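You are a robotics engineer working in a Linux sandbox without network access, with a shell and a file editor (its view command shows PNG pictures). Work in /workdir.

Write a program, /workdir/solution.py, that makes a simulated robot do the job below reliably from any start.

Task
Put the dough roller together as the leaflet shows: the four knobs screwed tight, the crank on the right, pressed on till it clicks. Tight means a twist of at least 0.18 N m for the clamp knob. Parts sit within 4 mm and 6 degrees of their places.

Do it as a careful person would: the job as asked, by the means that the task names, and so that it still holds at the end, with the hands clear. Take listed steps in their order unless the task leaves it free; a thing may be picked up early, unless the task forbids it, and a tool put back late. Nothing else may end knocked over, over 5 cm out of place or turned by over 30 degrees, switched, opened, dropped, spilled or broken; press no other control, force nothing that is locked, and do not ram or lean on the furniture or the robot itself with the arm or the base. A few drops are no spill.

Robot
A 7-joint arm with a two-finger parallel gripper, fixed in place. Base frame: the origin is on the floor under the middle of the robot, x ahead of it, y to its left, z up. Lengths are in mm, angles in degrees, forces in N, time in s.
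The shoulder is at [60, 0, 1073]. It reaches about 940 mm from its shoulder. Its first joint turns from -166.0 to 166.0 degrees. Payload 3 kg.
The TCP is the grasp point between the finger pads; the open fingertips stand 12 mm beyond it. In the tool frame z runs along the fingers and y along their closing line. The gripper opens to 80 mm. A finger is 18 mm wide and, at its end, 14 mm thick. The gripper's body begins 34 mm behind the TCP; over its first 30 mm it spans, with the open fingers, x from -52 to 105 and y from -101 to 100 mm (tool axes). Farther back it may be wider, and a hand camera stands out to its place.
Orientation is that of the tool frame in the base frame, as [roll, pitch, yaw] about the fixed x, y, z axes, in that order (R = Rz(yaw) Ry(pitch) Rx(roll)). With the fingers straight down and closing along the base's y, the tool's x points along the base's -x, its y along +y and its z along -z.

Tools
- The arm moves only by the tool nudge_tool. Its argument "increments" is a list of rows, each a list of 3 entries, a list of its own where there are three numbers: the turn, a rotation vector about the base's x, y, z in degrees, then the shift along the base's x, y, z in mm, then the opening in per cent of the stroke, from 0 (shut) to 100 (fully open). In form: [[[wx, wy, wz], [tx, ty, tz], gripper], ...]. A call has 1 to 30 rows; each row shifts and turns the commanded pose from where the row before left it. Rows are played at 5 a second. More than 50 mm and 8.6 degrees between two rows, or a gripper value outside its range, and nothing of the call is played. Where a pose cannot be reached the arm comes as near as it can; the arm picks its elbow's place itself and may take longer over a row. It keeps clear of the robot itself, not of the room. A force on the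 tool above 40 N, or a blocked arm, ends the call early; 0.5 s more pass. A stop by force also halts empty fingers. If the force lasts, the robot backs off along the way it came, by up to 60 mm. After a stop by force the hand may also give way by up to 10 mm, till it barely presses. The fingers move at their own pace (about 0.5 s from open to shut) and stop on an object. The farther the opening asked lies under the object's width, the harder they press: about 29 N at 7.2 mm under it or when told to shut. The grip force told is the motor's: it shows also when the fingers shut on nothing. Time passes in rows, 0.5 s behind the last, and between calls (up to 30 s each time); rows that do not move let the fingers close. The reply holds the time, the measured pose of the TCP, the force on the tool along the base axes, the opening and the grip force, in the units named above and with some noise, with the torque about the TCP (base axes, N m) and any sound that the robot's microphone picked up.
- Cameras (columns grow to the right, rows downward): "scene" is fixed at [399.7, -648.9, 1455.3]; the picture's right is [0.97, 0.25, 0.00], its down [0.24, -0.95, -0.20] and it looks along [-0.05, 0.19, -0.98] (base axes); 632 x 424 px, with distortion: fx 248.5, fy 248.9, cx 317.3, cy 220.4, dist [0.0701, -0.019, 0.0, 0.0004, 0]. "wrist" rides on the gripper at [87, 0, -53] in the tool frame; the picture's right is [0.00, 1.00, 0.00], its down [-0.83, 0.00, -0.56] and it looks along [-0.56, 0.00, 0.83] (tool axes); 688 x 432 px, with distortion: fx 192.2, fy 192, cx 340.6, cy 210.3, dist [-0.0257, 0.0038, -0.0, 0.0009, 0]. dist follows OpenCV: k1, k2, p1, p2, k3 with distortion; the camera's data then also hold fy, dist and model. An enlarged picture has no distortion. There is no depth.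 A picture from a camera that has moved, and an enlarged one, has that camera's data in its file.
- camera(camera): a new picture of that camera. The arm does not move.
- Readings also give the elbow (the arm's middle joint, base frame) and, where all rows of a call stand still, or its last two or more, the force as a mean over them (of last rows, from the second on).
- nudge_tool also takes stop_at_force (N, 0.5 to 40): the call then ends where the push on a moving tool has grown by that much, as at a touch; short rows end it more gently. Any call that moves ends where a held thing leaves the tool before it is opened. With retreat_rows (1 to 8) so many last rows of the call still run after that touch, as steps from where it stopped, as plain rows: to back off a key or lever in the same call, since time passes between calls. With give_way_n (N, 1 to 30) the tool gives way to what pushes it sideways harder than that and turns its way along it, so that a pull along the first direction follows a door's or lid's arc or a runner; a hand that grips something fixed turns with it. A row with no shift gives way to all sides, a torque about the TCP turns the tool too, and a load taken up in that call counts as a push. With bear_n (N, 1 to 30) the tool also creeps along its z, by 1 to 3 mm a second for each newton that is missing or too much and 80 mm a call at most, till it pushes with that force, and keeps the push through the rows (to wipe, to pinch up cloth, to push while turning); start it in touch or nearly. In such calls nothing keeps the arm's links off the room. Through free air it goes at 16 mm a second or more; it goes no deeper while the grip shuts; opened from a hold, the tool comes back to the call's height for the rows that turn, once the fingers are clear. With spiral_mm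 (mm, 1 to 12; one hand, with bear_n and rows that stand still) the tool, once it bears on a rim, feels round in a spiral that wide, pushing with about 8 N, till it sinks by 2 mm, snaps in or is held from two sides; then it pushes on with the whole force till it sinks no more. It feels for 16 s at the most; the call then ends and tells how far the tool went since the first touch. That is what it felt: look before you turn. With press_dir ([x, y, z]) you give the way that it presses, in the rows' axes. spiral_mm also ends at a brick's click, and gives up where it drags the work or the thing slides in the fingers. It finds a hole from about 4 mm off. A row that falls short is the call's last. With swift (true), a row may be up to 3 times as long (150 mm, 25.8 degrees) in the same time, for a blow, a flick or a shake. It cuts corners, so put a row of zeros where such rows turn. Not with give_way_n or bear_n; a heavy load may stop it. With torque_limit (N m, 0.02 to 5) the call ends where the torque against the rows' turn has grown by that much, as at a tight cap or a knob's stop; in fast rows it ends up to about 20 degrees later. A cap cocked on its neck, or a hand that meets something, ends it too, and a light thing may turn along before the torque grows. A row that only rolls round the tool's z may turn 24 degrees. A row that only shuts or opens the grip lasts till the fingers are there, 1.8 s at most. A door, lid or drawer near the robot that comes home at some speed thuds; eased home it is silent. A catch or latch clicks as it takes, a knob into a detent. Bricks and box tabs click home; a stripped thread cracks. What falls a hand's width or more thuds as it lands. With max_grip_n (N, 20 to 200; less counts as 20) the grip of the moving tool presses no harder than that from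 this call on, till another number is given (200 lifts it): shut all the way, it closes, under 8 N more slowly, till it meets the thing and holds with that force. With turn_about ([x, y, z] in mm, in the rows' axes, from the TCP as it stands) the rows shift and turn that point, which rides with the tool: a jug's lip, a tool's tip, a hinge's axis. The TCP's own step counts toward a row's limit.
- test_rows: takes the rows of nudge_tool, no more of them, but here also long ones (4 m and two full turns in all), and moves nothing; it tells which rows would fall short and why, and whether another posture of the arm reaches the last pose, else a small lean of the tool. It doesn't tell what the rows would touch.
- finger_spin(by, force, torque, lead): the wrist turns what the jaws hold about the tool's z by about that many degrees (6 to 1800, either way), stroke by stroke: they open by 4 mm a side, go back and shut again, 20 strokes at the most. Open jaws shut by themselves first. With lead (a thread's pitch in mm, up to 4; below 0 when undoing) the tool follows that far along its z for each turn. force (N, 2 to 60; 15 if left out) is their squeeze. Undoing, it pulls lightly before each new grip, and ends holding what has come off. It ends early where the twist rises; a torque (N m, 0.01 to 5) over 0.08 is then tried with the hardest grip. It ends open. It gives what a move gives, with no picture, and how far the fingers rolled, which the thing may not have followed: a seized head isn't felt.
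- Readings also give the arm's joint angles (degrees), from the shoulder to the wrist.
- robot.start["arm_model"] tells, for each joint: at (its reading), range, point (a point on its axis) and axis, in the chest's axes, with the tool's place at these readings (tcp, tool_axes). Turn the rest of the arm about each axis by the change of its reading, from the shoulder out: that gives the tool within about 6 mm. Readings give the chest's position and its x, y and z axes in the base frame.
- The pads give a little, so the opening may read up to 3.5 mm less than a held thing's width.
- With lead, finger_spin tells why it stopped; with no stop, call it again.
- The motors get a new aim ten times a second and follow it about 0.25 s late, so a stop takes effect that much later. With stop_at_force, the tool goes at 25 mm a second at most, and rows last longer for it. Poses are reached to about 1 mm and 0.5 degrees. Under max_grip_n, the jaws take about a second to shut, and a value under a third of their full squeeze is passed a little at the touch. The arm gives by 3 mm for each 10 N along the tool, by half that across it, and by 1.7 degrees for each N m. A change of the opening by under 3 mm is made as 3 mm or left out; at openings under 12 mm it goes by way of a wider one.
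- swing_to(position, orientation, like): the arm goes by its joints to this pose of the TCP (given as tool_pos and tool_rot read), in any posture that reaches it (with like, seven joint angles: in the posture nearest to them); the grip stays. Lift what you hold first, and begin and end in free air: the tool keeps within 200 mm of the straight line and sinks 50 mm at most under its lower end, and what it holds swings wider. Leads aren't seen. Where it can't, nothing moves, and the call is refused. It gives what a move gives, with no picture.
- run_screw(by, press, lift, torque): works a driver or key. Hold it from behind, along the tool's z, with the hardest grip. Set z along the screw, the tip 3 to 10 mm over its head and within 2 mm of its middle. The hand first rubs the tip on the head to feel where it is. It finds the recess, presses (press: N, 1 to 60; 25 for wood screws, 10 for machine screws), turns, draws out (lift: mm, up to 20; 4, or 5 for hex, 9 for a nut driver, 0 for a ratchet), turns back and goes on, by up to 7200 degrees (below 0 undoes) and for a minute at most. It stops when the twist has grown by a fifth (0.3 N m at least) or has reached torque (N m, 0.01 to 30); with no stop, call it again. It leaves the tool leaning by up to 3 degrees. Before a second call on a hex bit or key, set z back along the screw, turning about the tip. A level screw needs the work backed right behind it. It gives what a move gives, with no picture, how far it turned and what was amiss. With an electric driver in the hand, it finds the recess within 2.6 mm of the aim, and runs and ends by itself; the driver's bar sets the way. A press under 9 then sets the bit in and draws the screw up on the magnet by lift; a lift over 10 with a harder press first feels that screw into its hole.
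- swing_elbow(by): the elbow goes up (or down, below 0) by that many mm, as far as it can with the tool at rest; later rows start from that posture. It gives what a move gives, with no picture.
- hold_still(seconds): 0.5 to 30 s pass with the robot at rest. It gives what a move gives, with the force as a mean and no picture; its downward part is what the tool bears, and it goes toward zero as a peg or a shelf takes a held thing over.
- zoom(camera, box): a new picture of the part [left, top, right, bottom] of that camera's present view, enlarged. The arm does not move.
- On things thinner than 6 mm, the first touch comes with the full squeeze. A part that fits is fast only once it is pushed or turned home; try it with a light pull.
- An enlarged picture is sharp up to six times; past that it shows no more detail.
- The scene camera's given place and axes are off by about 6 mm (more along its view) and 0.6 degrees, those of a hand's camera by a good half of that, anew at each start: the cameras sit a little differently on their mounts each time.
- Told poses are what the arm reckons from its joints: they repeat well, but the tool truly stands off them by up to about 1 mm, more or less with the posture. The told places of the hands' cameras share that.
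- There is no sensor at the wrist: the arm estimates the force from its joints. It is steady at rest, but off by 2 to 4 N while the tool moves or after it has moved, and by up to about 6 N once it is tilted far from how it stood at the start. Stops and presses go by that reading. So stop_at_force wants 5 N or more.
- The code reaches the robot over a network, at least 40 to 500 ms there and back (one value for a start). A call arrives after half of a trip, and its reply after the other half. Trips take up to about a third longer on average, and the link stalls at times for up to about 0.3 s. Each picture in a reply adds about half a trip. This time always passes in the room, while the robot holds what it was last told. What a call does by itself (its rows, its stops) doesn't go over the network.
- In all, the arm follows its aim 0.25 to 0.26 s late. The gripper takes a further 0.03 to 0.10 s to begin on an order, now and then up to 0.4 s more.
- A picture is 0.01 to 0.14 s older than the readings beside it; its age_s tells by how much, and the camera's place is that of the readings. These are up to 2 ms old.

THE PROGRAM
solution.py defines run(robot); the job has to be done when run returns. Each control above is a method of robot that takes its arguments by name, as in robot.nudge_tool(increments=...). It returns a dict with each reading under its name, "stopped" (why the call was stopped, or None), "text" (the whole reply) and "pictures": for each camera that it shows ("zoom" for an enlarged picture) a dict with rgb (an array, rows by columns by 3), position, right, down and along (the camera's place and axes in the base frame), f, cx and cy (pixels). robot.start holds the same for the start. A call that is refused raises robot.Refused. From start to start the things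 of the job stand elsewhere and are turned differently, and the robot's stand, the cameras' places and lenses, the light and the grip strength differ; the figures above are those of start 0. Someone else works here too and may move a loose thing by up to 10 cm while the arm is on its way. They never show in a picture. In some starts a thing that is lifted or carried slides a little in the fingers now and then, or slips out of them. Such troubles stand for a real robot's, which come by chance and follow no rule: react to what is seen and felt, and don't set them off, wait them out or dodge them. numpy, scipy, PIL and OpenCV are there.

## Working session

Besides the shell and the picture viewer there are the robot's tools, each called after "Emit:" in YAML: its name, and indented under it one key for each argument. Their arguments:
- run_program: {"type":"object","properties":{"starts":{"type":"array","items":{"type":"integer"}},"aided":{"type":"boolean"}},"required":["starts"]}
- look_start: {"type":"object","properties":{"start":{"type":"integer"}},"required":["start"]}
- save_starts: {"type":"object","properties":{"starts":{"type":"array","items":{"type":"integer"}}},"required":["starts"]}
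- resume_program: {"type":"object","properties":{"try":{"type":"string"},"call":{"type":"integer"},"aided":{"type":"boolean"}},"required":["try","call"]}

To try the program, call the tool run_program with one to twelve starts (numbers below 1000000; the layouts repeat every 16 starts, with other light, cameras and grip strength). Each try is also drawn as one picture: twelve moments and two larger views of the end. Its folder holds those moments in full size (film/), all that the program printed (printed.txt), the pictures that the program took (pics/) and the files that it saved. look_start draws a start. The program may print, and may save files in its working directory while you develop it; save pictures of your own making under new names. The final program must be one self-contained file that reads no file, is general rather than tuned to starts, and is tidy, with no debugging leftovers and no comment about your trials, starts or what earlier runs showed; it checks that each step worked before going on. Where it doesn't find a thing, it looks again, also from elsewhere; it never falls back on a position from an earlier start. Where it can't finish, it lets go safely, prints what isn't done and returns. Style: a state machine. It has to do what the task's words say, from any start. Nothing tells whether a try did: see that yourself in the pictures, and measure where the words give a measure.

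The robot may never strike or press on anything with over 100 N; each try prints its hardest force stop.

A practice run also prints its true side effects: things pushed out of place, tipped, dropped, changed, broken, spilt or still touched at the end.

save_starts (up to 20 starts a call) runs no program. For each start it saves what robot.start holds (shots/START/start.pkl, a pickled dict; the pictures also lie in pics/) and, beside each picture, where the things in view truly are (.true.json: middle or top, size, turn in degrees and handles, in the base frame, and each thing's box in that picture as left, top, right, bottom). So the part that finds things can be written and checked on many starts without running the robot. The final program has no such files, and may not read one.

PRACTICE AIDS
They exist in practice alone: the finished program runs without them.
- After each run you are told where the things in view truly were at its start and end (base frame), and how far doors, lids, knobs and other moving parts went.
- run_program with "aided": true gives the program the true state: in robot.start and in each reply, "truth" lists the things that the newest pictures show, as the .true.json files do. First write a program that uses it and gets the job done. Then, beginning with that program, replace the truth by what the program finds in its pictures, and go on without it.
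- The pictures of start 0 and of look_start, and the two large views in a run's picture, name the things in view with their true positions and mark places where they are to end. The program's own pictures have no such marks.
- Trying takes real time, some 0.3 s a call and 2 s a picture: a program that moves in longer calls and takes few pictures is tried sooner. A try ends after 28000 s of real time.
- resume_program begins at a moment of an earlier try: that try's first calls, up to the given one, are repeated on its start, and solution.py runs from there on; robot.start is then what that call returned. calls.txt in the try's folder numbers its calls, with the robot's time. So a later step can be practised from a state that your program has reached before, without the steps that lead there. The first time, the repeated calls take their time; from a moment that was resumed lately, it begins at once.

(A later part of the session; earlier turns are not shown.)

```bash
cd /workdir && ls -la . src dev && cat build.py && cat src/a_geometry.py src/b_parts.py
```

```text
.:
total 44
drwxr-xr-x  8 agent agent 4096 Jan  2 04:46 .
drwxr-xr-x 22 root  root  4096 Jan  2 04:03 ..
-rw-r--r--  1 agent agent  379 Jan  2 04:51 build.py
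drwxr-xr-x  3 agent agent 4096 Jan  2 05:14 dev
-rw-r--r--  1 agent agent  481 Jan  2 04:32 mont.py
drwxr-xr-x  2 agent agent 4096 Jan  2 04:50 pics
drwxr-xr-x 26 agent agent 4096 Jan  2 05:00 runs
drwxr-xr-x 18 agent agent 4096 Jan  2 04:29 shots
-rw-r--r--  1 agent agent 2626 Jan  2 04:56 solution.py
drwxr-xr-x  2 agent agent 4096 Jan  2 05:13 src
drwxr-xr-x  3 agent agent 4096 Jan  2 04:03 start0

dev:
total 152
drwxr-xr-x 3 agent agent  4096 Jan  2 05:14 .
drwxr-xr-x 8 agent agent  4096 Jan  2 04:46 ..
drwxr-xr-x 2 agent agent  4096 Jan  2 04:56 __pycache__
-rw-r--r-- 1 agent agent  5306 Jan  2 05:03 cal.pkl
-rw-r--r-- 1 agent agent  5340 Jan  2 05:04 cal2.pkl
-rw-r--r-- 1 agent agent 41284 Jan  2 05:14 core.py
-rw-r--r-- 1 agent agent  1434 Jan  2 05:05 data.py
-rw-r--r-- 1 agent agent  2494 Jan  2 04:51 e1.py
-rw-r--r-- 1 agent agent  2626 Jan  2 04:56 e2.py
-rw-r--r-- 1 agent agent  1976 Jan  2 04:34 explore.py
-rw-r--r-- 1 agent agent   913 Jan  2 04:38 handview.py
-rw-r--r-- 1 agent agent  2284 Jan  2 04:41 m1.py
-rw-r--r-- 1 agent agent  1198 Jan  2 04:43 m2.py
-rw-r--r-- 1 agent agent  3064 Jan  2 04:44 m3.py
-rw-r--r-- 1 agent agent  6922 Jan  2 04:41 meas.py
-rwxr-xr-x 1 agent agent   240 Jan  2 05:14 par.sh
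-rw-r--r-- 1 agent agent  1386 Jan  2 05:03 t_cal0.py
-rw-r--r-- 1 agent agent   715 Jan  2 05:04 t_cal1.py
-rw-r--r-- 1 agent agent   586 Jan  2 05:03 t_col0.py
-rw-r--r-- 1 agent agent  1861 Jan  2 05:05 t_col1.py
-rw-r--r-- 1 agent agent  1974 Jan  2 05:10 t_det.py
-rw-r--r-- 1 agent agent  1038 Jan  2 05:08 t_frame.py
-rw-r--r-- 1 agent agent   683 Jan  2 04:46 t_ik.py
-rw-r--r-- 1 agent agent  1373 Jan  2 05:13 t_surv.py
-rw-r--r-- 1 agent agent  2365 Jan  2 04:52 xlib.py

src:
total 60
drwxr-xr-x 2 agent agent 4096 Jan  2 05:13 .
drwxr-xr-x 8 agent agent 4096 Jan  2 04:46 ..
-rw-r--r-- 1 agent agent 8817 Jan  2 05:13 a_geometry.py
-rw-r--r-- 1 agent agent 7356 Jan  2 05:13 b_parts.py
-rw-r--r-- 1 agent agent 7947 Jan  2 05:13 c_vision.py
-rw-r--r-- 1 agent agent 6091 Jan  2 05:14 d_search.py
-rw-r--r-- 1 agent agent 6647 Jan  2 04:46 e_arm.py
-rw-r--r-- 1 agent agent 4426 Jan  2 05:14 f_scene.py
"""build.py [experiment.py]: concatenates src/*.py into dev/core.py; solution.py becomes that, or the experiment"""
import sys,glob
core=''.join(open(f).read() for f in sorted(glob.glob('/workdir/src/[a-z]_*.py')))
open('/workdir/dev/core.py','w').write(core)
if sys.argv[1:]!=['-']:
    open('/workdir/solution.py','w').write(open(sys.argv[1]).read() if sys.argv[1:] else core)
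import functools
import itertools
from collections import namedtuple

import cv2
import numpy as np
from scipy.spatial.transform import Rotation

# --------------------------------------------------------------------------
# Poses (4 x 4 matrices; mm and degrees)
# --------------------------------------------------------------------------

X, Y, Z = np.eye(3)


def unit(v):
    return np.asarray(v, float) / np.linalg.norm(v)


def turn(axis, degrees):
    return Rotation.from_rotvec(np.asarray(axis, float) * degrees, degrees=True).as_matrix()


def rotvec(R):
    return Rotation.from_matrix(R).as_rotvec(degrees=True)


def pose(p=(0, 0, 0), R=np.eye(3)):
    T = np.eye(4)
    T[:3, :3], T[:3, 3] = R, p
    return T


def inv(T):
    return pose(-T[:3, :3].T @ T[:3, 3], T[:3, :3].T)


def apply(T, P):
    return np.asarray(P, float) @ T[:3, :3].T + T[:3, 3]


def shifted(T, d):
    return pose(T[:3, 3] + d, T[:3, :3])


def heading(v):
    return np.degrees(np.arctan2(v[1], v[0]))


def angle_between(a, b):
    return np.degrees(np.arccos(np.clip(unit(a) @ unit(b), -1, 1)))


def swing(a, b):
    """The least rotation that takes direction a to direction b."""
    axis = np.cross(a, b)
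    return turn(unit(axis), angle_between(a, b)) if np.linalg.norm(axis) > 1e-9 else np.eye(3)


def ring(count):
    a = (np.arange(count) + 0.5) * 2 * np.pi / count
    return np.cos(a)[:, None], np.sin(a)[:, None]


def spread(lo, hi, step):
    count = max(1, int(round(abs(hi - lo) / step)))
    return lo + (np.arange(count) + 0.5) * (hi - lo) / count


# --------------------------------------------------------------------------
# Shapes: solids to hide and bump into, edges to fit, skin to match in colour
# --------------------------------------------------------------------------

Thing = namedtuple("Thing", "shape pose")


class Shape:
    def __init__(self, name, step=3.0, colour=None):
        self.name, self.step, self.colour = name, step, colour
        self.boxes, self.cylinders, self.flanks, self.rests = [], [], [], []
        self.edges = np.zeros((0, 14))      # point, tangent, two face normals, weight, group
        self.skin = np.zeros((0, 8))        # point, normal, colour, area

    def add_edges(self, P, T, n1, n2, weight):
        rows = np.zeros((len(P), 14))
        rows[:, :3], rows[:, 3:6], rows[:, 6:9], rows[:, 9:12], rows[:, 12] = P, T, n1, n2, weight
        rows[:, 13] = self.edges[-1, 13] + 1 if len(self.edges) else 0
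        self.edges = np.vstack([self.edges, rows])

    def add_skin(self, P, N, colour, area):
        rows = np.zeros((len(P), 8))
        rows[:, :3], rows[:, 3:6], rows[:, 6], rows[:, 7] = P, N, -1 if colour is None else colour, area / len(P)
        self.skin = np.vstack([self.skin, rows])

    def line(self, a, b, n1, n2, weight=1.0):
        a, b = np.array(a, float), np.array(b, float)
        s = spread(0, 1, self.step / np.linalg.norm(b - a))[:, None]
        self.add_edges(a + s * (b - a), unit(b - a), n1, n2, weight)

    def circle(self, centre, normal, radius, weight=1.0, rim=False, step=None):
        """A circle on a face; a rim is also seen from the side."""
        u = np.roll(np.abs(normal), 1)
        v = np.cross(normal, u)
        c, s = ring(int(2 * np.pi * radius / (step or self.step)) + 4)
        out = c * u + s * v
        self.add_edges(centre + radius * out, c * v - s * u, normal, out if rim else normal, weight)

    def box(self, lo, hi, colour=None, weight=1.0, foot=None):
        """A box; foot is the weight of its lowest edges if they differ."""
        ends = np.array([lo, hi], float)
        self.boxes.append(ends)
        for k, (i, j) in enumerate(((1, 2), (2, 0), (0, 1))):
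            for a, b in itertools.product((0, 1), repeat=2):
                pts = ends.copy()
                pts[:, i], pts[:, j] = ends[a, i], ends[b, j]
                w = foot if foot is not None and pts[1, 2] == ends[0, 2] else weight
                if w:
                    self.line(*pts, np.eye(3)[i] * (2 * a - 1), np.eye(3)[j] * (2 * b - 1), w)
            grid = np.array(list(itertools.product(spread(*ends[:, i], 2 * self.step),
                                                   spread(*ends[:, j], 2 * self.step))))
            for side in (0, 1):
                P = np.zeros((len(grid), 3))
                P[:, k], P[:, [i, j]] = ends[side, k], grid
                self.add_skin(P, np.eye(3)[k] * (2 * side - 1), colour, np.prod((ends[1] - ends[0])[[i, j]]))

    def cylinder(self, a, b, radius, colour=None, weight=1.0, rims=(1.0, 1.0)):
        """A cylinder from a to b along one of the axes."""
        a, b = np.array(a, float), np.array(b, float)
        axis = unit(b - a)
        self.cylinders.append((a, b, radius))
        if weight:
            self.flanks.append((a, b, radius, weight))
        u = np.roll(np.abs(axis), 1)
        c, s = ring(max(6, int(np.pi * radius / self.step)))
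        out = c * u + s * np.cross(axis, u)
        length = np.linalg.norm(b - a)
        steps, radii = spread(0, length, 2 * self.step), spread(0, radius, 2 * self.step)
        for t in steps:
            self.add_skin(a + t * axis + radius * out, out, colour, 2 * np.pi * radius * length / len(steps))
        for end, normal, w in ((a, -axis, rims[0]), (b, axis, rims[1])):
            for r in radii:
                self.add_skin(end + r * out, normal, colour, 2 * np.pi * r * radius / len(radii))
            if w:
                self.circle(end, normal, radius, w, rim=True)

    def cut(self, centre, axis, radius):
        """Takes the edges and the skin away where a round groove or hole runs."""
        def outside(P):
            return np.linalg.norm(np.cross(P[:, :3] - centre, axis), axis=1) > radius
        self.edges = self.edges[outside(self.edges)]
        self.skin[~outside(self.skin), 6] = -1

    def outline(self, eye):
        """Edge points that face the eye: points, tangents, weights, outward normals, groups."""
        E = self.edges
        look = eye - E[:, :3]
        look /= np.linalg.norm(look, axis=1)[:, None]
        f1, f2 = (look * E[:, 6:9]).sum(1), (look * E[:, 9:12]).sum(1)
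        border = (f1 > 0.03) != (f2 > 0.03)
        out = np.where(border[:, None], E[:, 6:9] + E[:, 9:12], 0)
        rows = [np.c_[E[:, :6], E[:, 12] * np.where(border, 1, 0.7), out, E[:, 13]][np.maximum(f1, f2) > 0.03]]
        for k, (a, b, radius, weight) in enumerate(self.flanks):
            axis = unit(b - a)
            d = eye - a - axis * ((eye - a) @ axis)
            far = np.linalg.norm(d)
            if far > 1.3 * radius:
                c = radius / far
                s = spread(0, 1, self.step / np.linalg.norm(b - a))[:, None]
                for side in (-1, 1):
                    n = (c * d + side * np.sqrt(1 - c * c) * np.cross(axis, d)) / far
                    rest = np.r_[axis, weight, n, -1 - k]
                    rows.append(np.c_[a + s * (b - a) + radius * n, np.tile(rest, (len(s), 1))])
        return np.vstack(rows)

    def hides(self, eye, P, grow):
        """Which points lie in or behind the solids, these grown by so much."""
        D = P - eye
        D = np.where(np.abs(D) < 1e-9, 1e-9, D)
        hidden = np.zeros(len(P), bool)
        for lo, hi in self.boxes:
            t0, t1 = (lo - grow - eye) / D, (hi + grow - eye) / D
            near, far = np.minimum(t0, t1).max(1), np.maximum(t0, t1).min(1)
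            hidden |= (near < far) & (near < 1) & (far > 0)
        for a, b, radius in self.cylinders:
            length = np.linalg.norm(b - a)
            axis = (b - a) / length
            e0, de = (eye - a) @ axis, D @ axis
            t0, t1 = (-grow - e0) / de, (length + grow - e0) / de
            o, d = eye - a - e0 * axis, D - de[:, None] * axis
            dd, od = (d * d).sum(1) + 1e-9, d @ o
            disc = od * od - dd * (o @ o - (radius + grow) ** 2)
            root = np.sqrt(np.maximum(disc, 0))
            near = np.maximum(np.minimum(t0, t1), (-od - root) / dd)
            far = np.minimum(np.maximum(t0, t1), (-od + root) / dd)
            hidden |= (disc > 0) & (near < far) & (near < 1) & (far > 0)
        return hidden

    def distance(self, P):
        """How far each point is from the solids; below zero inside."""
        best = np.full(len(P), np.inf)
        gaps = [np.maximum(lo - P, P - hi) for lo, hi in self.boxes]
        for a, b, radius in self.cylinders:
            length = np.linalg.norm(b - a)
            along = (P - a) @ (b - a) / length
            across = np.sqrt(np.maximum(((P - a) ** 2).sum(1) - along ** 2, 0))
            gaps.append(np.c_[across - radius, np.maximum(-along, along - length)])
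        for g in gaps:
            best = np.minimum(best, np.linalg.norm(np.maximum(g, 0), axis=1) + np.minimum(g.max(1), 0))
        return best


# --------------------------------------------------------------------------
# The dough roller's parts and the things around them
# --------------------------------------------------------------------------

RED, CREAM, BLACK, STEEL, WOOD, BRASS, LABEL, PAPER = range(8)

WALL_X, STUD_Y = 88.0, 27.0         # the studs stand at +-WALL_X, +-STUD_Y in the frame
SHAFT_Z, STUD_TOP = 74.5, 144.0     # heights over the frame's foot
TALL_H, TOP_H, KNOB_H = 42.0, 20.0, 20.0
BOARD_H = 8.0
COLLAR_X, SHAFT_END = 103.0, 117.0  # along the drive roller, from its middle
CRANK_THROW, HUB_LENGTH = 56.0, 20.3


def rest_on(shape, R, height, yaws):
    """Notes a way in which the shape can lie: its axes, its origin's height and the headings that differ."""
    shape.rests.append((R, height, yaws))


def make_frame():
    """Origin under its middle, the label at -y, so that its right side is +x."""
    s = Shape("frame", 4.0, RED)
    s.box((-109.8, -69.8, 2), (109.8, 69.8, 18.3), RED, weight=0.4, foot=0.15)
    for x in (-WALL_X, WALL_X):
        s.box((x - 7.9, -37.8, 21.2), (x + 7.9, 37.8, SHAFT_Z), RED, foot=0.4)
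        s.cut((x, 0, SHAFT_Z), X, 7.0)
        for y in (-STUD_Y, STUD_Y):
            s.cylinder((x, y, SHAFT_Z), (x, y, STUD_TOP - 1), 3.87, weight=0.3, rims=(0, 0))
            s.circle(np.array([x, y, STUD_TOP]), Z, 3.0, step=1.2)
    s.skin = s.skin[~((np.abs(s.skin[:, 0]) < 63) & (np.abs(s.skin[:, 1] + 54) < 11) & (s.skin[:, 5] > 0))]
    for y in (-58.5, -49.5):
        s.add_skin(np.c_[spread(-58, 58, 4.0), np.full((29, 2), (y, 21.3))], Z, LABEL, 1200.0)
    corners = [(-60.2, -61.3, 21.3), (60.2, -61.3, 21.3), (60.2, -46.8, 21.3), (-60.2, -46.8, 21.3)]
    for k in range(4):
        s.line(corners[k - 1], corners[k], Z, Z, 2.0)
    rest_on(s, np.eye(3), 0, range(0, 360, 12))
    return s


def make_roller(name, drive):
    """Along x; the drive roller has its collar and its long end at +x."""
    s = Shape(name, 3.0, STEEL)
    s.cylinder((-76.4, 0, 0), (76.4, 0, 0), 20.0, STEEL, rims=(2.0, 2.0))
    s.cylinder((-98.4, 0, 0), (-78, 0, 0), 6.0, STEEL, weight=0.4, rims=(2.0, 0))
    if drive:
        s.cylinder((78, 0, 0), (99.2, 0, 0), 6.0, STEEL, weight=0.4, rims=(0, 0))
        s.cylinder((99.2, 0, 0), (COLLAR_X, 0, 0), 9.6, BRASS, rims=(2.0, 2.0))
        s.cylinder((COLLAR_X, 0, 0), (SHAFT_END - 0.8, 0, 0), 6.0, STEEL, weight=0.4, rims=(0, 2.0))
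    else:
        s.cylinder((78, 0, 0), (98.4, 0, 0), 6.0, STEEL, weight=0.4, rims=(0, 2.0))
    rest_on(s, np.eye(3), 20, range(0, 360 if drive else 180, 10))
    return s


def make_block(name, height, colour, grooves):
    """Origin in its middle, its length along y; grooves tells on which of its z faces they run."""
    s, h = Shape(name, 2.0, colour), height / 2 - 0.1
    s.box((-7.9, -37.85, -h), (7.9, 37.85, h), colour)
    for side in grooves:
        s.cut((0, 0, side * h), X, 7.0)
        a = np.radians(spread(0, 180, 22.5))[:, None]
        for face in (-1, 1):
            s.line((-7.9, face * 6.5, side * h), (7.9, face * 6.5, side * h), side * Z, side * Z, 0.7)
            s.add_edges(face * 7.9 * X + side * h * Z + 6.4 * (np.cos(a) * Y - side * np.sin(a) * Z),
                        np.sin(a) * Y + side * np.cos(a) * Z, face * X, face * X, 1.0)
    for y in (-STUD_Y, STUD_Y):
        on_face = np.abs(s.skin[:, 5]) > 0.5
        s.skin[on_face & (np.hypot(s.skin[:, 0], s.skin[:, 1] - y) < 5.8), 6] = -1
        for side in (-1, 1):
            s.circle(np.array([0, y, side * h]), side * Z, 4.6, 1.5, step=1.8)
    rest_on(s, np.eye(3), height / 2, range(0, 180, 12))
    rest_on(s, turn(Y, 90), 8, range(0, 360 // len(grooves), 12))
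    rest_on(s, turn(X, 90), 38, range(0, 360 // len(grooves), 15))
    if len(grooves) == 1:
        rest_on(s, turn(Y, 180), height / 2, range(0, 180, 12))
    return s


def make_knob():
    """Origin in its middle; the threaded hole opens towards -z."""
    s = Shape("knob", 1.6, BLACK)
    s.cylinder((0, 0, -4.5), (0, 0, 8.5), 12.5, BLACK, rims=(0.6, 0.6))
    s.cylinder((0, 0, -10), (0, 0, -4.5), 8.5, BLACK, weight=0.3, rims=(0.3, 0))
    s.circle(10 * Z, Z, 11.3)
    s.circle(-10 * Z, -Z, 4.2)
    rest_on(s, np.eye(3), KNOB_H / 2, [0])
    rest_on(s, turn(Y, 180), KNOB_H / 2, [0])
    rest_on(s, turn(Y, 90), 12.5, range(0, 360, 20))
    return s


def make_crank():
    """Origin in the socket's mouth, z along hub and handle, x along the arm."""
    s = Shape("crank", 2.0, STEEL)
    s.cylinder((0, 0, 0), (0, 0, HUB_LENGTH), 12.0, STEEL)
    s.circle(np.zeros(3), -Z, 7.0, 0.5)
    s.box((11, -7.3, 14.2), (63.7, 7.3, 19.0), STEEL)
    s.cylinder((CRANK_THROW, 0, 30), (CRANK_THROW, 0, 68), 9.95, WOOD, rims=(0, 0))
    s.cylinder((CRANK_THROW, 0, 68), (CRANK_THROW, 0, 70.5), 8.6, WOOD, weight=0, rims=(0, 0.6))
    s.cylinder((CRANK_THROW, 0, 19), (CRANK_THROW, 0, 30), 8.0, WOOD, weight=0, rims=(0, 0))
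    rest_on(s, np.eye(3), 4, range(0, 360, 15))
    for side in (-90, 90):
        rest_on(s, turn(X, side), 12, range(0, 360, 12))
    return s


def make_board():
    """The parts board with the peg and the rest for the crank."""
    s = Shape("board", 6.0, WOOD)
    s.box((-105, -125, 0), (105, 125, BOARD_H - 0.5), WOOD, foot=0.3)
    s.step = 1.5
    s.cylinder((75, 30, BOARD_H), (75, 30, 20), 5.0, rims=(0, 1.0))
    s.box((63, 80, BOARD_H), (87, 92, 22), foot=0)
    rest_on(s, np.eye(3), 0, range(0, 360, 10))
    return s


def make_cradle():
    s = Shape("cradle", 6.0, WOOD)
    s.box((-80, -125, 0), (80, 125, BOARD_H - 0.5), WOOD, foot=0.3)
    rest_on(s, np.eye(3), 0, range(0, 180, 10))
    return s


def make_leaflet():
    """The leaflet stands like a tent; only its rough place matters."""
    s = Shape("leaflet", 12.0, PAPER)
    for z in spread(0, 265, 38):
        half = 97 * (1 - z / 265)
        s.boxes.append(np.array([(-212, -half - 7, z - 19), (212, half + 7, z + 19)]))
        for side in (-1, 1):
            row = np.c_[spread(-210, 210, 30), np.full((14, 2), (side * (half + 8), z))]
            s.add_skin(row, (0, 0.94 * side, 0.34), PAPER, 420 * 40.0)
    rest_on(s, np.eye(3), 0, range(0, 180, 10))
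    return s


@functools.lru_cache(None)
def make_hand(opening, whole=False):
    """The gripper in the tool frame; whole adds the camera and the arm's last link."""
    s, y = Shape("hand"), opening / 2
    for lo, hi in (((-9, y, -9), (9, y + 14.5, 12)), ((-10, y + 5, -24), (10, y + 22, -9)),
                   ((-10.5, y, -34), (10.5, y + 26.5, -24))):
        s.boxes += [np.array([lo, hi]), np.array([hi, lo]) * (1, -1, 1)]
    s.boxes += [((-20, -102, -55), (20, 102, -34)), ((-27, -104, -80), (27, 104, -55)),
                ((-32, -104, -145), (32, 104, -80)), ((-54, -24, -92), (-25, 24, -47))]
    if whole:
        s.boxes += [((68, -14, -85), (108, 14, -45)), ((20, -14, -105), (85, 14, -60)),
                    ((-48, -48, -260), (48, 48, -105))]
    s.boxes = [np.sort(np.array(b, float), axis=0) for b in s.boxes]
    return s


FRAME = make_frame()
DRIVE, PLAIN = make_roller("drive roller", True), make_roller("plain roller", False)
TALL = make_block("tall block", TALL_H, CREAM, (-1, 1))
TOP = make_block("top block", TOP_H, RED, (-1,))
KNOB, CRANK = make_knob(), make_crank()
BOARD, CRADLE, LEAFLET = make_board(), make_cradle(), make_leaflet()
KIT = {DRIVE: 1, PLAIN: 1, TALL: 2, TOP: 2, KNOB: 4, CRANK: 1}
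```

```bash
cd /workdir && cat src/c_vision.py src/d_search.py
```

```text
# --------------------------------------------------------------------------
# Pictures, and fitting shapes to the edges in them
# --------------------------------------------------------------------------

def camera_pose(picture):
    axes = np.c_[picture["right"], picture["down"], picture["along"]]
    return pose(picture["position"], Rotation.from_matrix(axes).as_matrix())


def sample(image, uv):
    uv = np.asarray(uv, np.float32)
    return cv2.remap(image, uv[..., 0], uv[..., 1], cv2.INTER_LINEAR, borderMode=cv2.BORDER_REPLICATE)


def log_colour(rgb):
    """Red over green, green over blue and brightness, as logarithms: shadows change only the last."""
    L = np.log(cv2.GaussianBlur(rgb.astype(np.float32), (0, 0), 1.0) + 6)
    return np.dstack([L[..., 0] - L[..., 1], L[..., 1] - L[..., 2], L.mean(2)])


class View:
    """A picture without distortion. cover lists (shape, pose) of what rides with the camera."""

    def __init__(self, picture, correction=np.eye(4), tool=None, cover=()):
        self.rgb, self.tool, self.cover = picture["rgb"], tool, list(cover)
        self.told = camera_pose(picture)
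        self.cam = self.told @ correction
        self.f, self.centre = picture["f"], np.array([picture["cx"], picture["cy"]])
        lab = cv2.cvtColor(self.rgb.astype(np.float32) / 255, cv2.COLOR_RGB2Lab)
        self.lab = cv2.GaussianBlur(lab * np.float32([1, 1.6, 1.6]), (0, 0), 0.8)

    @property
    def eye(self):
        return self.cam[:3, 3]

    def project(self, P):
        q = apply(inv(self.cam), P)
        depth = np.maximum(q[..., 2], 1.0)
        return self.centre + self.f * q[..., :2] / depth[..., None], depth

    def rays(self, uv):
        uv = np.atleast_2d(uv)
        return np.c_[(uv - self.centre) / self.f, np.ones(len(uv))] @ self.cam[:3, :3].T

    def on_plane(self, uv, height):
        rays = self.rays(uv)
        return self.eye + rays * ((height - self.eye[2]) / np.minimum(rays[:, 2], -1e-3))[:, None]

    def shows(self, P, others=(), border=4):
        """Which points lie in the picture and behind none of the other things."""
        uv = self.project(P)[0]
        seen = ((uv > border) & (uv < np.array(self.rgb.shape[1::-1]) - border - 1)).all(1)
        for shape, T in [*self.cover, *others]:
            back = inv(T)
            seen[seen] = ~shape.hides(apply(back, self.eye), apply(back, P[seen]), 0.6)
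        return seen


class Edges:
    """The edge points of a posed shape that a view shows."""

    def __init__(self, view, shape, T, others=()):
        eye = apply(inv(T), view.eye)
        E = shape.outline(eye)
        E = E[~shape.hides(eye, E[:, :3], -0.5)]
        self.all_weight = E[:, 6].sum()
        E = E[view.shows(apply(T, E[:, :3]), others)]
        self.view, self.P, self.weight = view, apply(T, E[:, :3]), E[:, 6]
        self.uv, self.depth = view.project(self.P)
        t = view.project(self.P + 0.1 * E[:, 3:6] @ T[:3, :3].T)[0] - self.uv
        length = np.linalg.norm(t, axis=1) + 1e-9
        self.weight = self.weight * np.clip(length * self.depth / (0.07 * view.f), 0.1, 1)
        self.tangent = t / length[:, None]
        self.normal = self.tangent[:, ::-1] * (-1, 1)
        self.mm = self.depth / view.f       # the size of a pixel

    def search(self, reach):
        """The way to the best edge within reach (mm), across each point, and its strength (0 to 1)."""
        if not len(self.P):
            return np.zeros(0), np.zeros(0)
        span = max(2.5, reach / self.mm.mean())
        s = np.arange(-np.ceil(span) - 1, np.ceil(span) + 1.1, 0.5)
        line = self.uv[:, None] + s[:, None] * self.normal[:, None]
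        profile = sum(sample(self.view.lab, line + k * self.tangent[:, None]) for k in (-1.5, 0, 1.5)) / 3
        step, s = np.linalg.norm(profile[:, 4:] - profile[:, :-4], axis=2), s[3:-3]
        a, b, c = step[:, :-2], step[:, 1:-1], step[:, 2:]
        merit = ((b >= c) & (b > a)) * np.sqrt(b) * np.exp(-0.7 * (s / span) ** 2)
        rows, best = np.arange(len(merit)), merit.argmax(1)
        a, b, c = a[rows, best], b[rows, best], c[rows, best]
        found = merit[rows, best] > 0
        offset = s[best] + 0.25 * (a - c) / np.minimum(a - 2 * b + c, -1e-6)
        return np.where(found, offset, 0) * self.mm, found * np.clip((b - 1.5) / 5, 0, 1)

    def directions(self):
        """For each point the direction in space whose component moves it across its edge."""
        q = apply(inv(self.view.cam), self.P)
        return np.c_[self.normal, -(self.normal * q[:, :2]).sum(1) / self.depth] @ self.view.cam[:3, :3].T


def robust_step(J, r, weight, scale, stiffness, offset):
    d = np.zeros(J.shape[1])
    for _ in range(5):
        w = weight / (1 + ((r - J @ d) / scale) ** 2) ** 2
        d = np.linalg.solve(J.T @ (J * w[:, None]) + stiffness, J.T @ (w * r) - stiffness @ offset)
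    return d


def stiffness_of(sigmas, axes=np.eye(3)):
    """From how far a pose may be off: three sigmas in mm, three in degrees, along the given axes."""
    k = np.diag(1 / np.r_[sigmas[:3], np.radians(sigmas[3:])] ** 2)
    both = np.kron(np.eye(2), axes)
    return both @ k @ both.T


def moved(T, d):
    return pose(T[:3, 3] + d[:3], Rotation.from_rotvec(d[3:6]).as_matrix() @ T[:3, :3])


def difference(T, start):
    return np.r_[T[:3, 3] - start[:3, 3], np.radians(rotvec(T[:3, :3] @ start[:3, :3].T))]


def fit(shape, start, views, stiffness, others=(), reaches=(4, 3, 2, 1.2, 0.8, 0.8)):
    """Moves a shape from start until its edges lie on those in the views."""
    T = start
    for reach in reaches:
        J, r, w = [], [], []
        for view in views:
            e = Edges(view, shape, T, others)
            offset, strength = e.search(reach)
            m = e.directions()
            J.append(np.c_[m, np.cross(e.P - T[:3, 3], m)])
            r.append(offset)
            w.append(strength * e.weight / (0.6 + 2 * e.mm ** 2))
        if not sum(map(len, r)):
            break
        T = moved(T, robust_step(np.vstack(J), np.concatenate(r), np.concatenate(w), 0.4 * reach + 0.1,
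                                 stiffness, difference(T, start)))
    return T


Support = namedtuple("Support", "share merit views")


def edge_support(shape, T, views, others=(), least=0.4):
    """How well the views that show enough of a shape bear out its edges, and how many views these are."""
    hit, seen, count = 0.0, 1e-6, 0
    for view in views:
        e = Edges(view, shape, T, others)
        if e.weight.sum() > least * e.all_weight:
            offset, strength = e.search(1.0)
            hit += (e.weight * strength * np.exp(-0.5 * (offset / (0.3 + 0.7 * e.mm)) ** 2)).sum()
            seen, count = seen + e.weight.sum(), count + 1
    return Support(hit / seen, (hit - 0.45 * seen) * shape.step, count)


def calibrate(views, T, correction):
    """Finds how the hand's camera sits on its mount, from views of the frame; also the frame's pose."""
    start, stiffness = T, np.zeros((12, 12))
    stiffness[:6, :6] = stiffness_of((20, 20, 20, 0.002, 0.002, 10))
    stiffness[6:, 6:] = stiffness_of((5, 5, 5, 0.5, 0.5, 0.5))
    for reach in (7, 6, 5, 4, 3, 2, 1.5, 1, 1, 1):
        J, r, w = [], [], []
        for view in views:
            view.cam = view.told @ correction
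            e = Edges(view, FRAME, T)
            offset, strength = e.search(reach)
            m, axes = e.directions(), view.cam[:3, :3]
            J.append(np.c_[m, np.cross(e.P - T[:3, 3], m), -m @ axes, -np.cross(e.P - view.eye, m) @ axes])
            r.append(offset)
            w.append(strength * e.weight)
        d = robust_step(np.vstack(J), np.concatenate(r), np.concatenate(w), 0.4 * reach + 0.1, stiffness,
                        np.r_[difference(T, start), difference(correction, np.eye(4))])
        T, correction = moved(T, d), correction @ moved(np.eye(4), d[6:])
    for view in views:
        view.cam = view.told @ correction
    return T, correction


# --------------------------------------------------------------------------
# Searching a picture for a shape by its colours
# --------------------------------------------------------------------------

class Colours:
    """For each material, how much each pixel of a view looks like it (-1 to 1; 0 where nothing is known)."""

    def __init__(self, view, table=None, known=()):
        self.view = view
        picture = log_colour(view.rgb)
        if table is None:
            table = np.median(picture[::4, ::4], axis=(0, 1))
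        a, b, light = (picture - np.float32(table)).transpose(2, 0, 1)
        grey, red = -a - b, (a - b - 0.3) / 0.15
        maps = {RED: red, LABEL: -red,
                CREAM: np.minimum.reduce([(grey - 0.08) / 0.05, (0.34 - grey) / 0.08, (light + 0.15) / 0.25]),
                BLACK: np.maximum(np.minimum((grey - 0.13) / 0.07, (-0.25 - light) / 0.2),
                                  np.minimum((-1.1 - light) / 0.25, -red)),
                STEEL: np.minimum((grey - 0.12) / 0.08, (light + 0.8) / 0.3),
                WOOD: np.minimum((-grey - 0.13) / 0.07, -red),
                BRASS: (b - 0.1) / 0.1,
                PAPER: np.maximum(np.minimum((grey - 0.05) / 0.05, (light + 0.7) / 0.3), np.minimum(red, 0))}
        self.maps = np.clip([maps[k] for k in range(len(maps))], -1, 1)
        self.maps[:, [0, -1]] = self.maps[:, :, [0, -1]] = 0
        self.erase([*view.cover, *known])

    def erase(self, things, grow=2.0):
        rows, columns = self.maps.shape[1:]
        uv = np.mgrid[1:columns + 2:3, 1:rows + 2:3].T
        far = self.view.eye + 3000 * self.view.rays(uv.reshape(-1, 2))
        hidden = np.zeros(len(far), bool)
        for shape, T in things:
            hidden |= shape.hides(apply(inv(T), self.view.eye), apply(inv(T), far), grow)
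        self.maps[:, hidden.reshape(uv.shape[:2]).repeat(3, 0).repeat(3, 1)[:rows, :columns]] = 0

    def blobs(self, colour, height, least):
        """The pixels of each patch of a colour that covers so many square mm at that height."""
        mask = (cv2.blur(self.maps[colour], (3, 3)) > 0.15).astype(np.uint8)
        count, labels, stats, middles = cv2.connectedComponentsWithStats(
            cv2.morphologyEx(mask, cv2.MORPH_CLOSE, np.ones((5, 5), np.uint8)))
        size = self.view.project(self.view.on_plane(middles, height))[1] / self.view.f
        return [np.argwhere(labels == k)[:, ::-1] for k in range(1, count)
                if stats[k, cv2.CC_STAT_AREA] > max(20, least / size[k] ** 2) and size[k] * self.view.f < 2000]

    def paint(self, shape, T):
        """The skin that tells a shape's colour: pixels, materials and areas. Pale sides mirror the table."""
        eye, S = apply(inv(T), self.view.eye), shape.skin
        look = eye - S[:, :3]
        weight = S[:, 7] * (look * S[:, 3:6]).sum(1) / np.linalg.norm(look, axis=1)
        pale = (S[:, 6] == CREAM) | (S[:, 6] == STEEL)
        weight[pale] *= np.clip(2.5 * S[pale, 3:6] @ T[2, :3] - 0.8, 0, 1)
        keep = np.flatnonzero((weight > 0) & (S[:, 6] >= 0))
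        keep = keep[~shape.hides(eye, S[keep, :3], -0.5)]
        uv, depth = self.view.project(apply(T, S[keep, :3]))
        return uv, S[keep, 6].astype(int), weight[keep] * (self.view.f / depth) ** 2

    def read(self, uv, colours):
        u, v = np.clip(np.rint(uv).astype(int), 0, np.array(self.maps.shape[:0:-1]) - 1).T
        return self.maps[colours[:, None], v.reshape(len(colours), -1), u.reshape(len(colours), -1)]

    def likeness(self, shape, T):
        """How well the colours bear out a pose: the mean over the skin in view, and the share that is in view."""
        uv, colours, area = self.paint(shape, T)
        value = self.read(uv, colours)[:, 0]
        seen = area @ (value != 0) + 1e-6
        return area @ value / seen, seen / (area.sum() + 1e-3)

    def slide(self, shape, T, pixels):
        """Moves a pose on its level so that its main colour centres on the best of the pixels: score, pose."""
        def key(T):
            uv, colours, area = self.paint(shape, T)
            main = area * (colours == shape.colour)
            return uv, colours, area, main @ uv / (main.sum() + 1e-9)

        def carried(T, start, end):
            a, b = self.view.on_plane([start, end], T[2, 3] + 10)
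            return shifted(T, b - a)

        T = carried(T, self.view.project(T[:3, 3] + 10 * Z)[0], pixels.mean(0))
        uv, colours, area, middle = key(T)
        if not len(uv):
            return -np.inf, T, middle
        scores = area @ self.read(((uv - middle)[:, None] + pixels).reshape(-1, 2), colours)
        best = pixels[scores.argmax()]
        return scores.max(), carried(T, middle, best), best

    def match(self, shape, blob, levels):
        """The likely poses of a shape in a blob, up to two for each way in which it can lie; the best first."""
        step = max(2, int(np.sqrt(len(blob) / 150)))
        pixels = blob[(blob % step == 0).all(1)]
        if not len(pixels):
            return []
        near = np.mgrid[-3:4, -3:4].reshape(2, -1).T * step / 3
        spot = self.view.on_plane(pixels.mean(0), np.mean(levels))[0]
        rise = (levels[1] - levels[0]) / 3 if len(levels) > 1 else 0
        rough = []
        for R, height, yaws in shape.rests:
            tried = sorted((self.slide(shape, pose((*spot[:2], level + height), turn(Z, yaw) @ R), pixels)
                            for yaw in yaws for level in levels), key=lambda t: -t[0])
            other = [t for t in tried if np.linalg.norm(rotvec(t[1][:3, :3] @ tried[0][1][:3, :3].T)) > 70]
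            rough += [(*t, len(yaws)) for t in tried[:1] + other[:1 if max(yaws) > 180 else 0]]
        enough = max(1e-6, 0.45 * max(t[0] for t in rough))
        found = [max((self.slide(shape, pose(T[:3, 3] + dz * Z, turn(Z, yaw) @ T[:3, :3]), pixel + near)
                      for yaw in (0, -3, 3, -6, 6)[:count] for dz in {-rise, 0, rise}), key=lambda t: t[0])
                 for score, T, pixel, count in rough if score > enough]
        return [t[:2] for t in sorted(found, key=lambda t: -t[0])]
```

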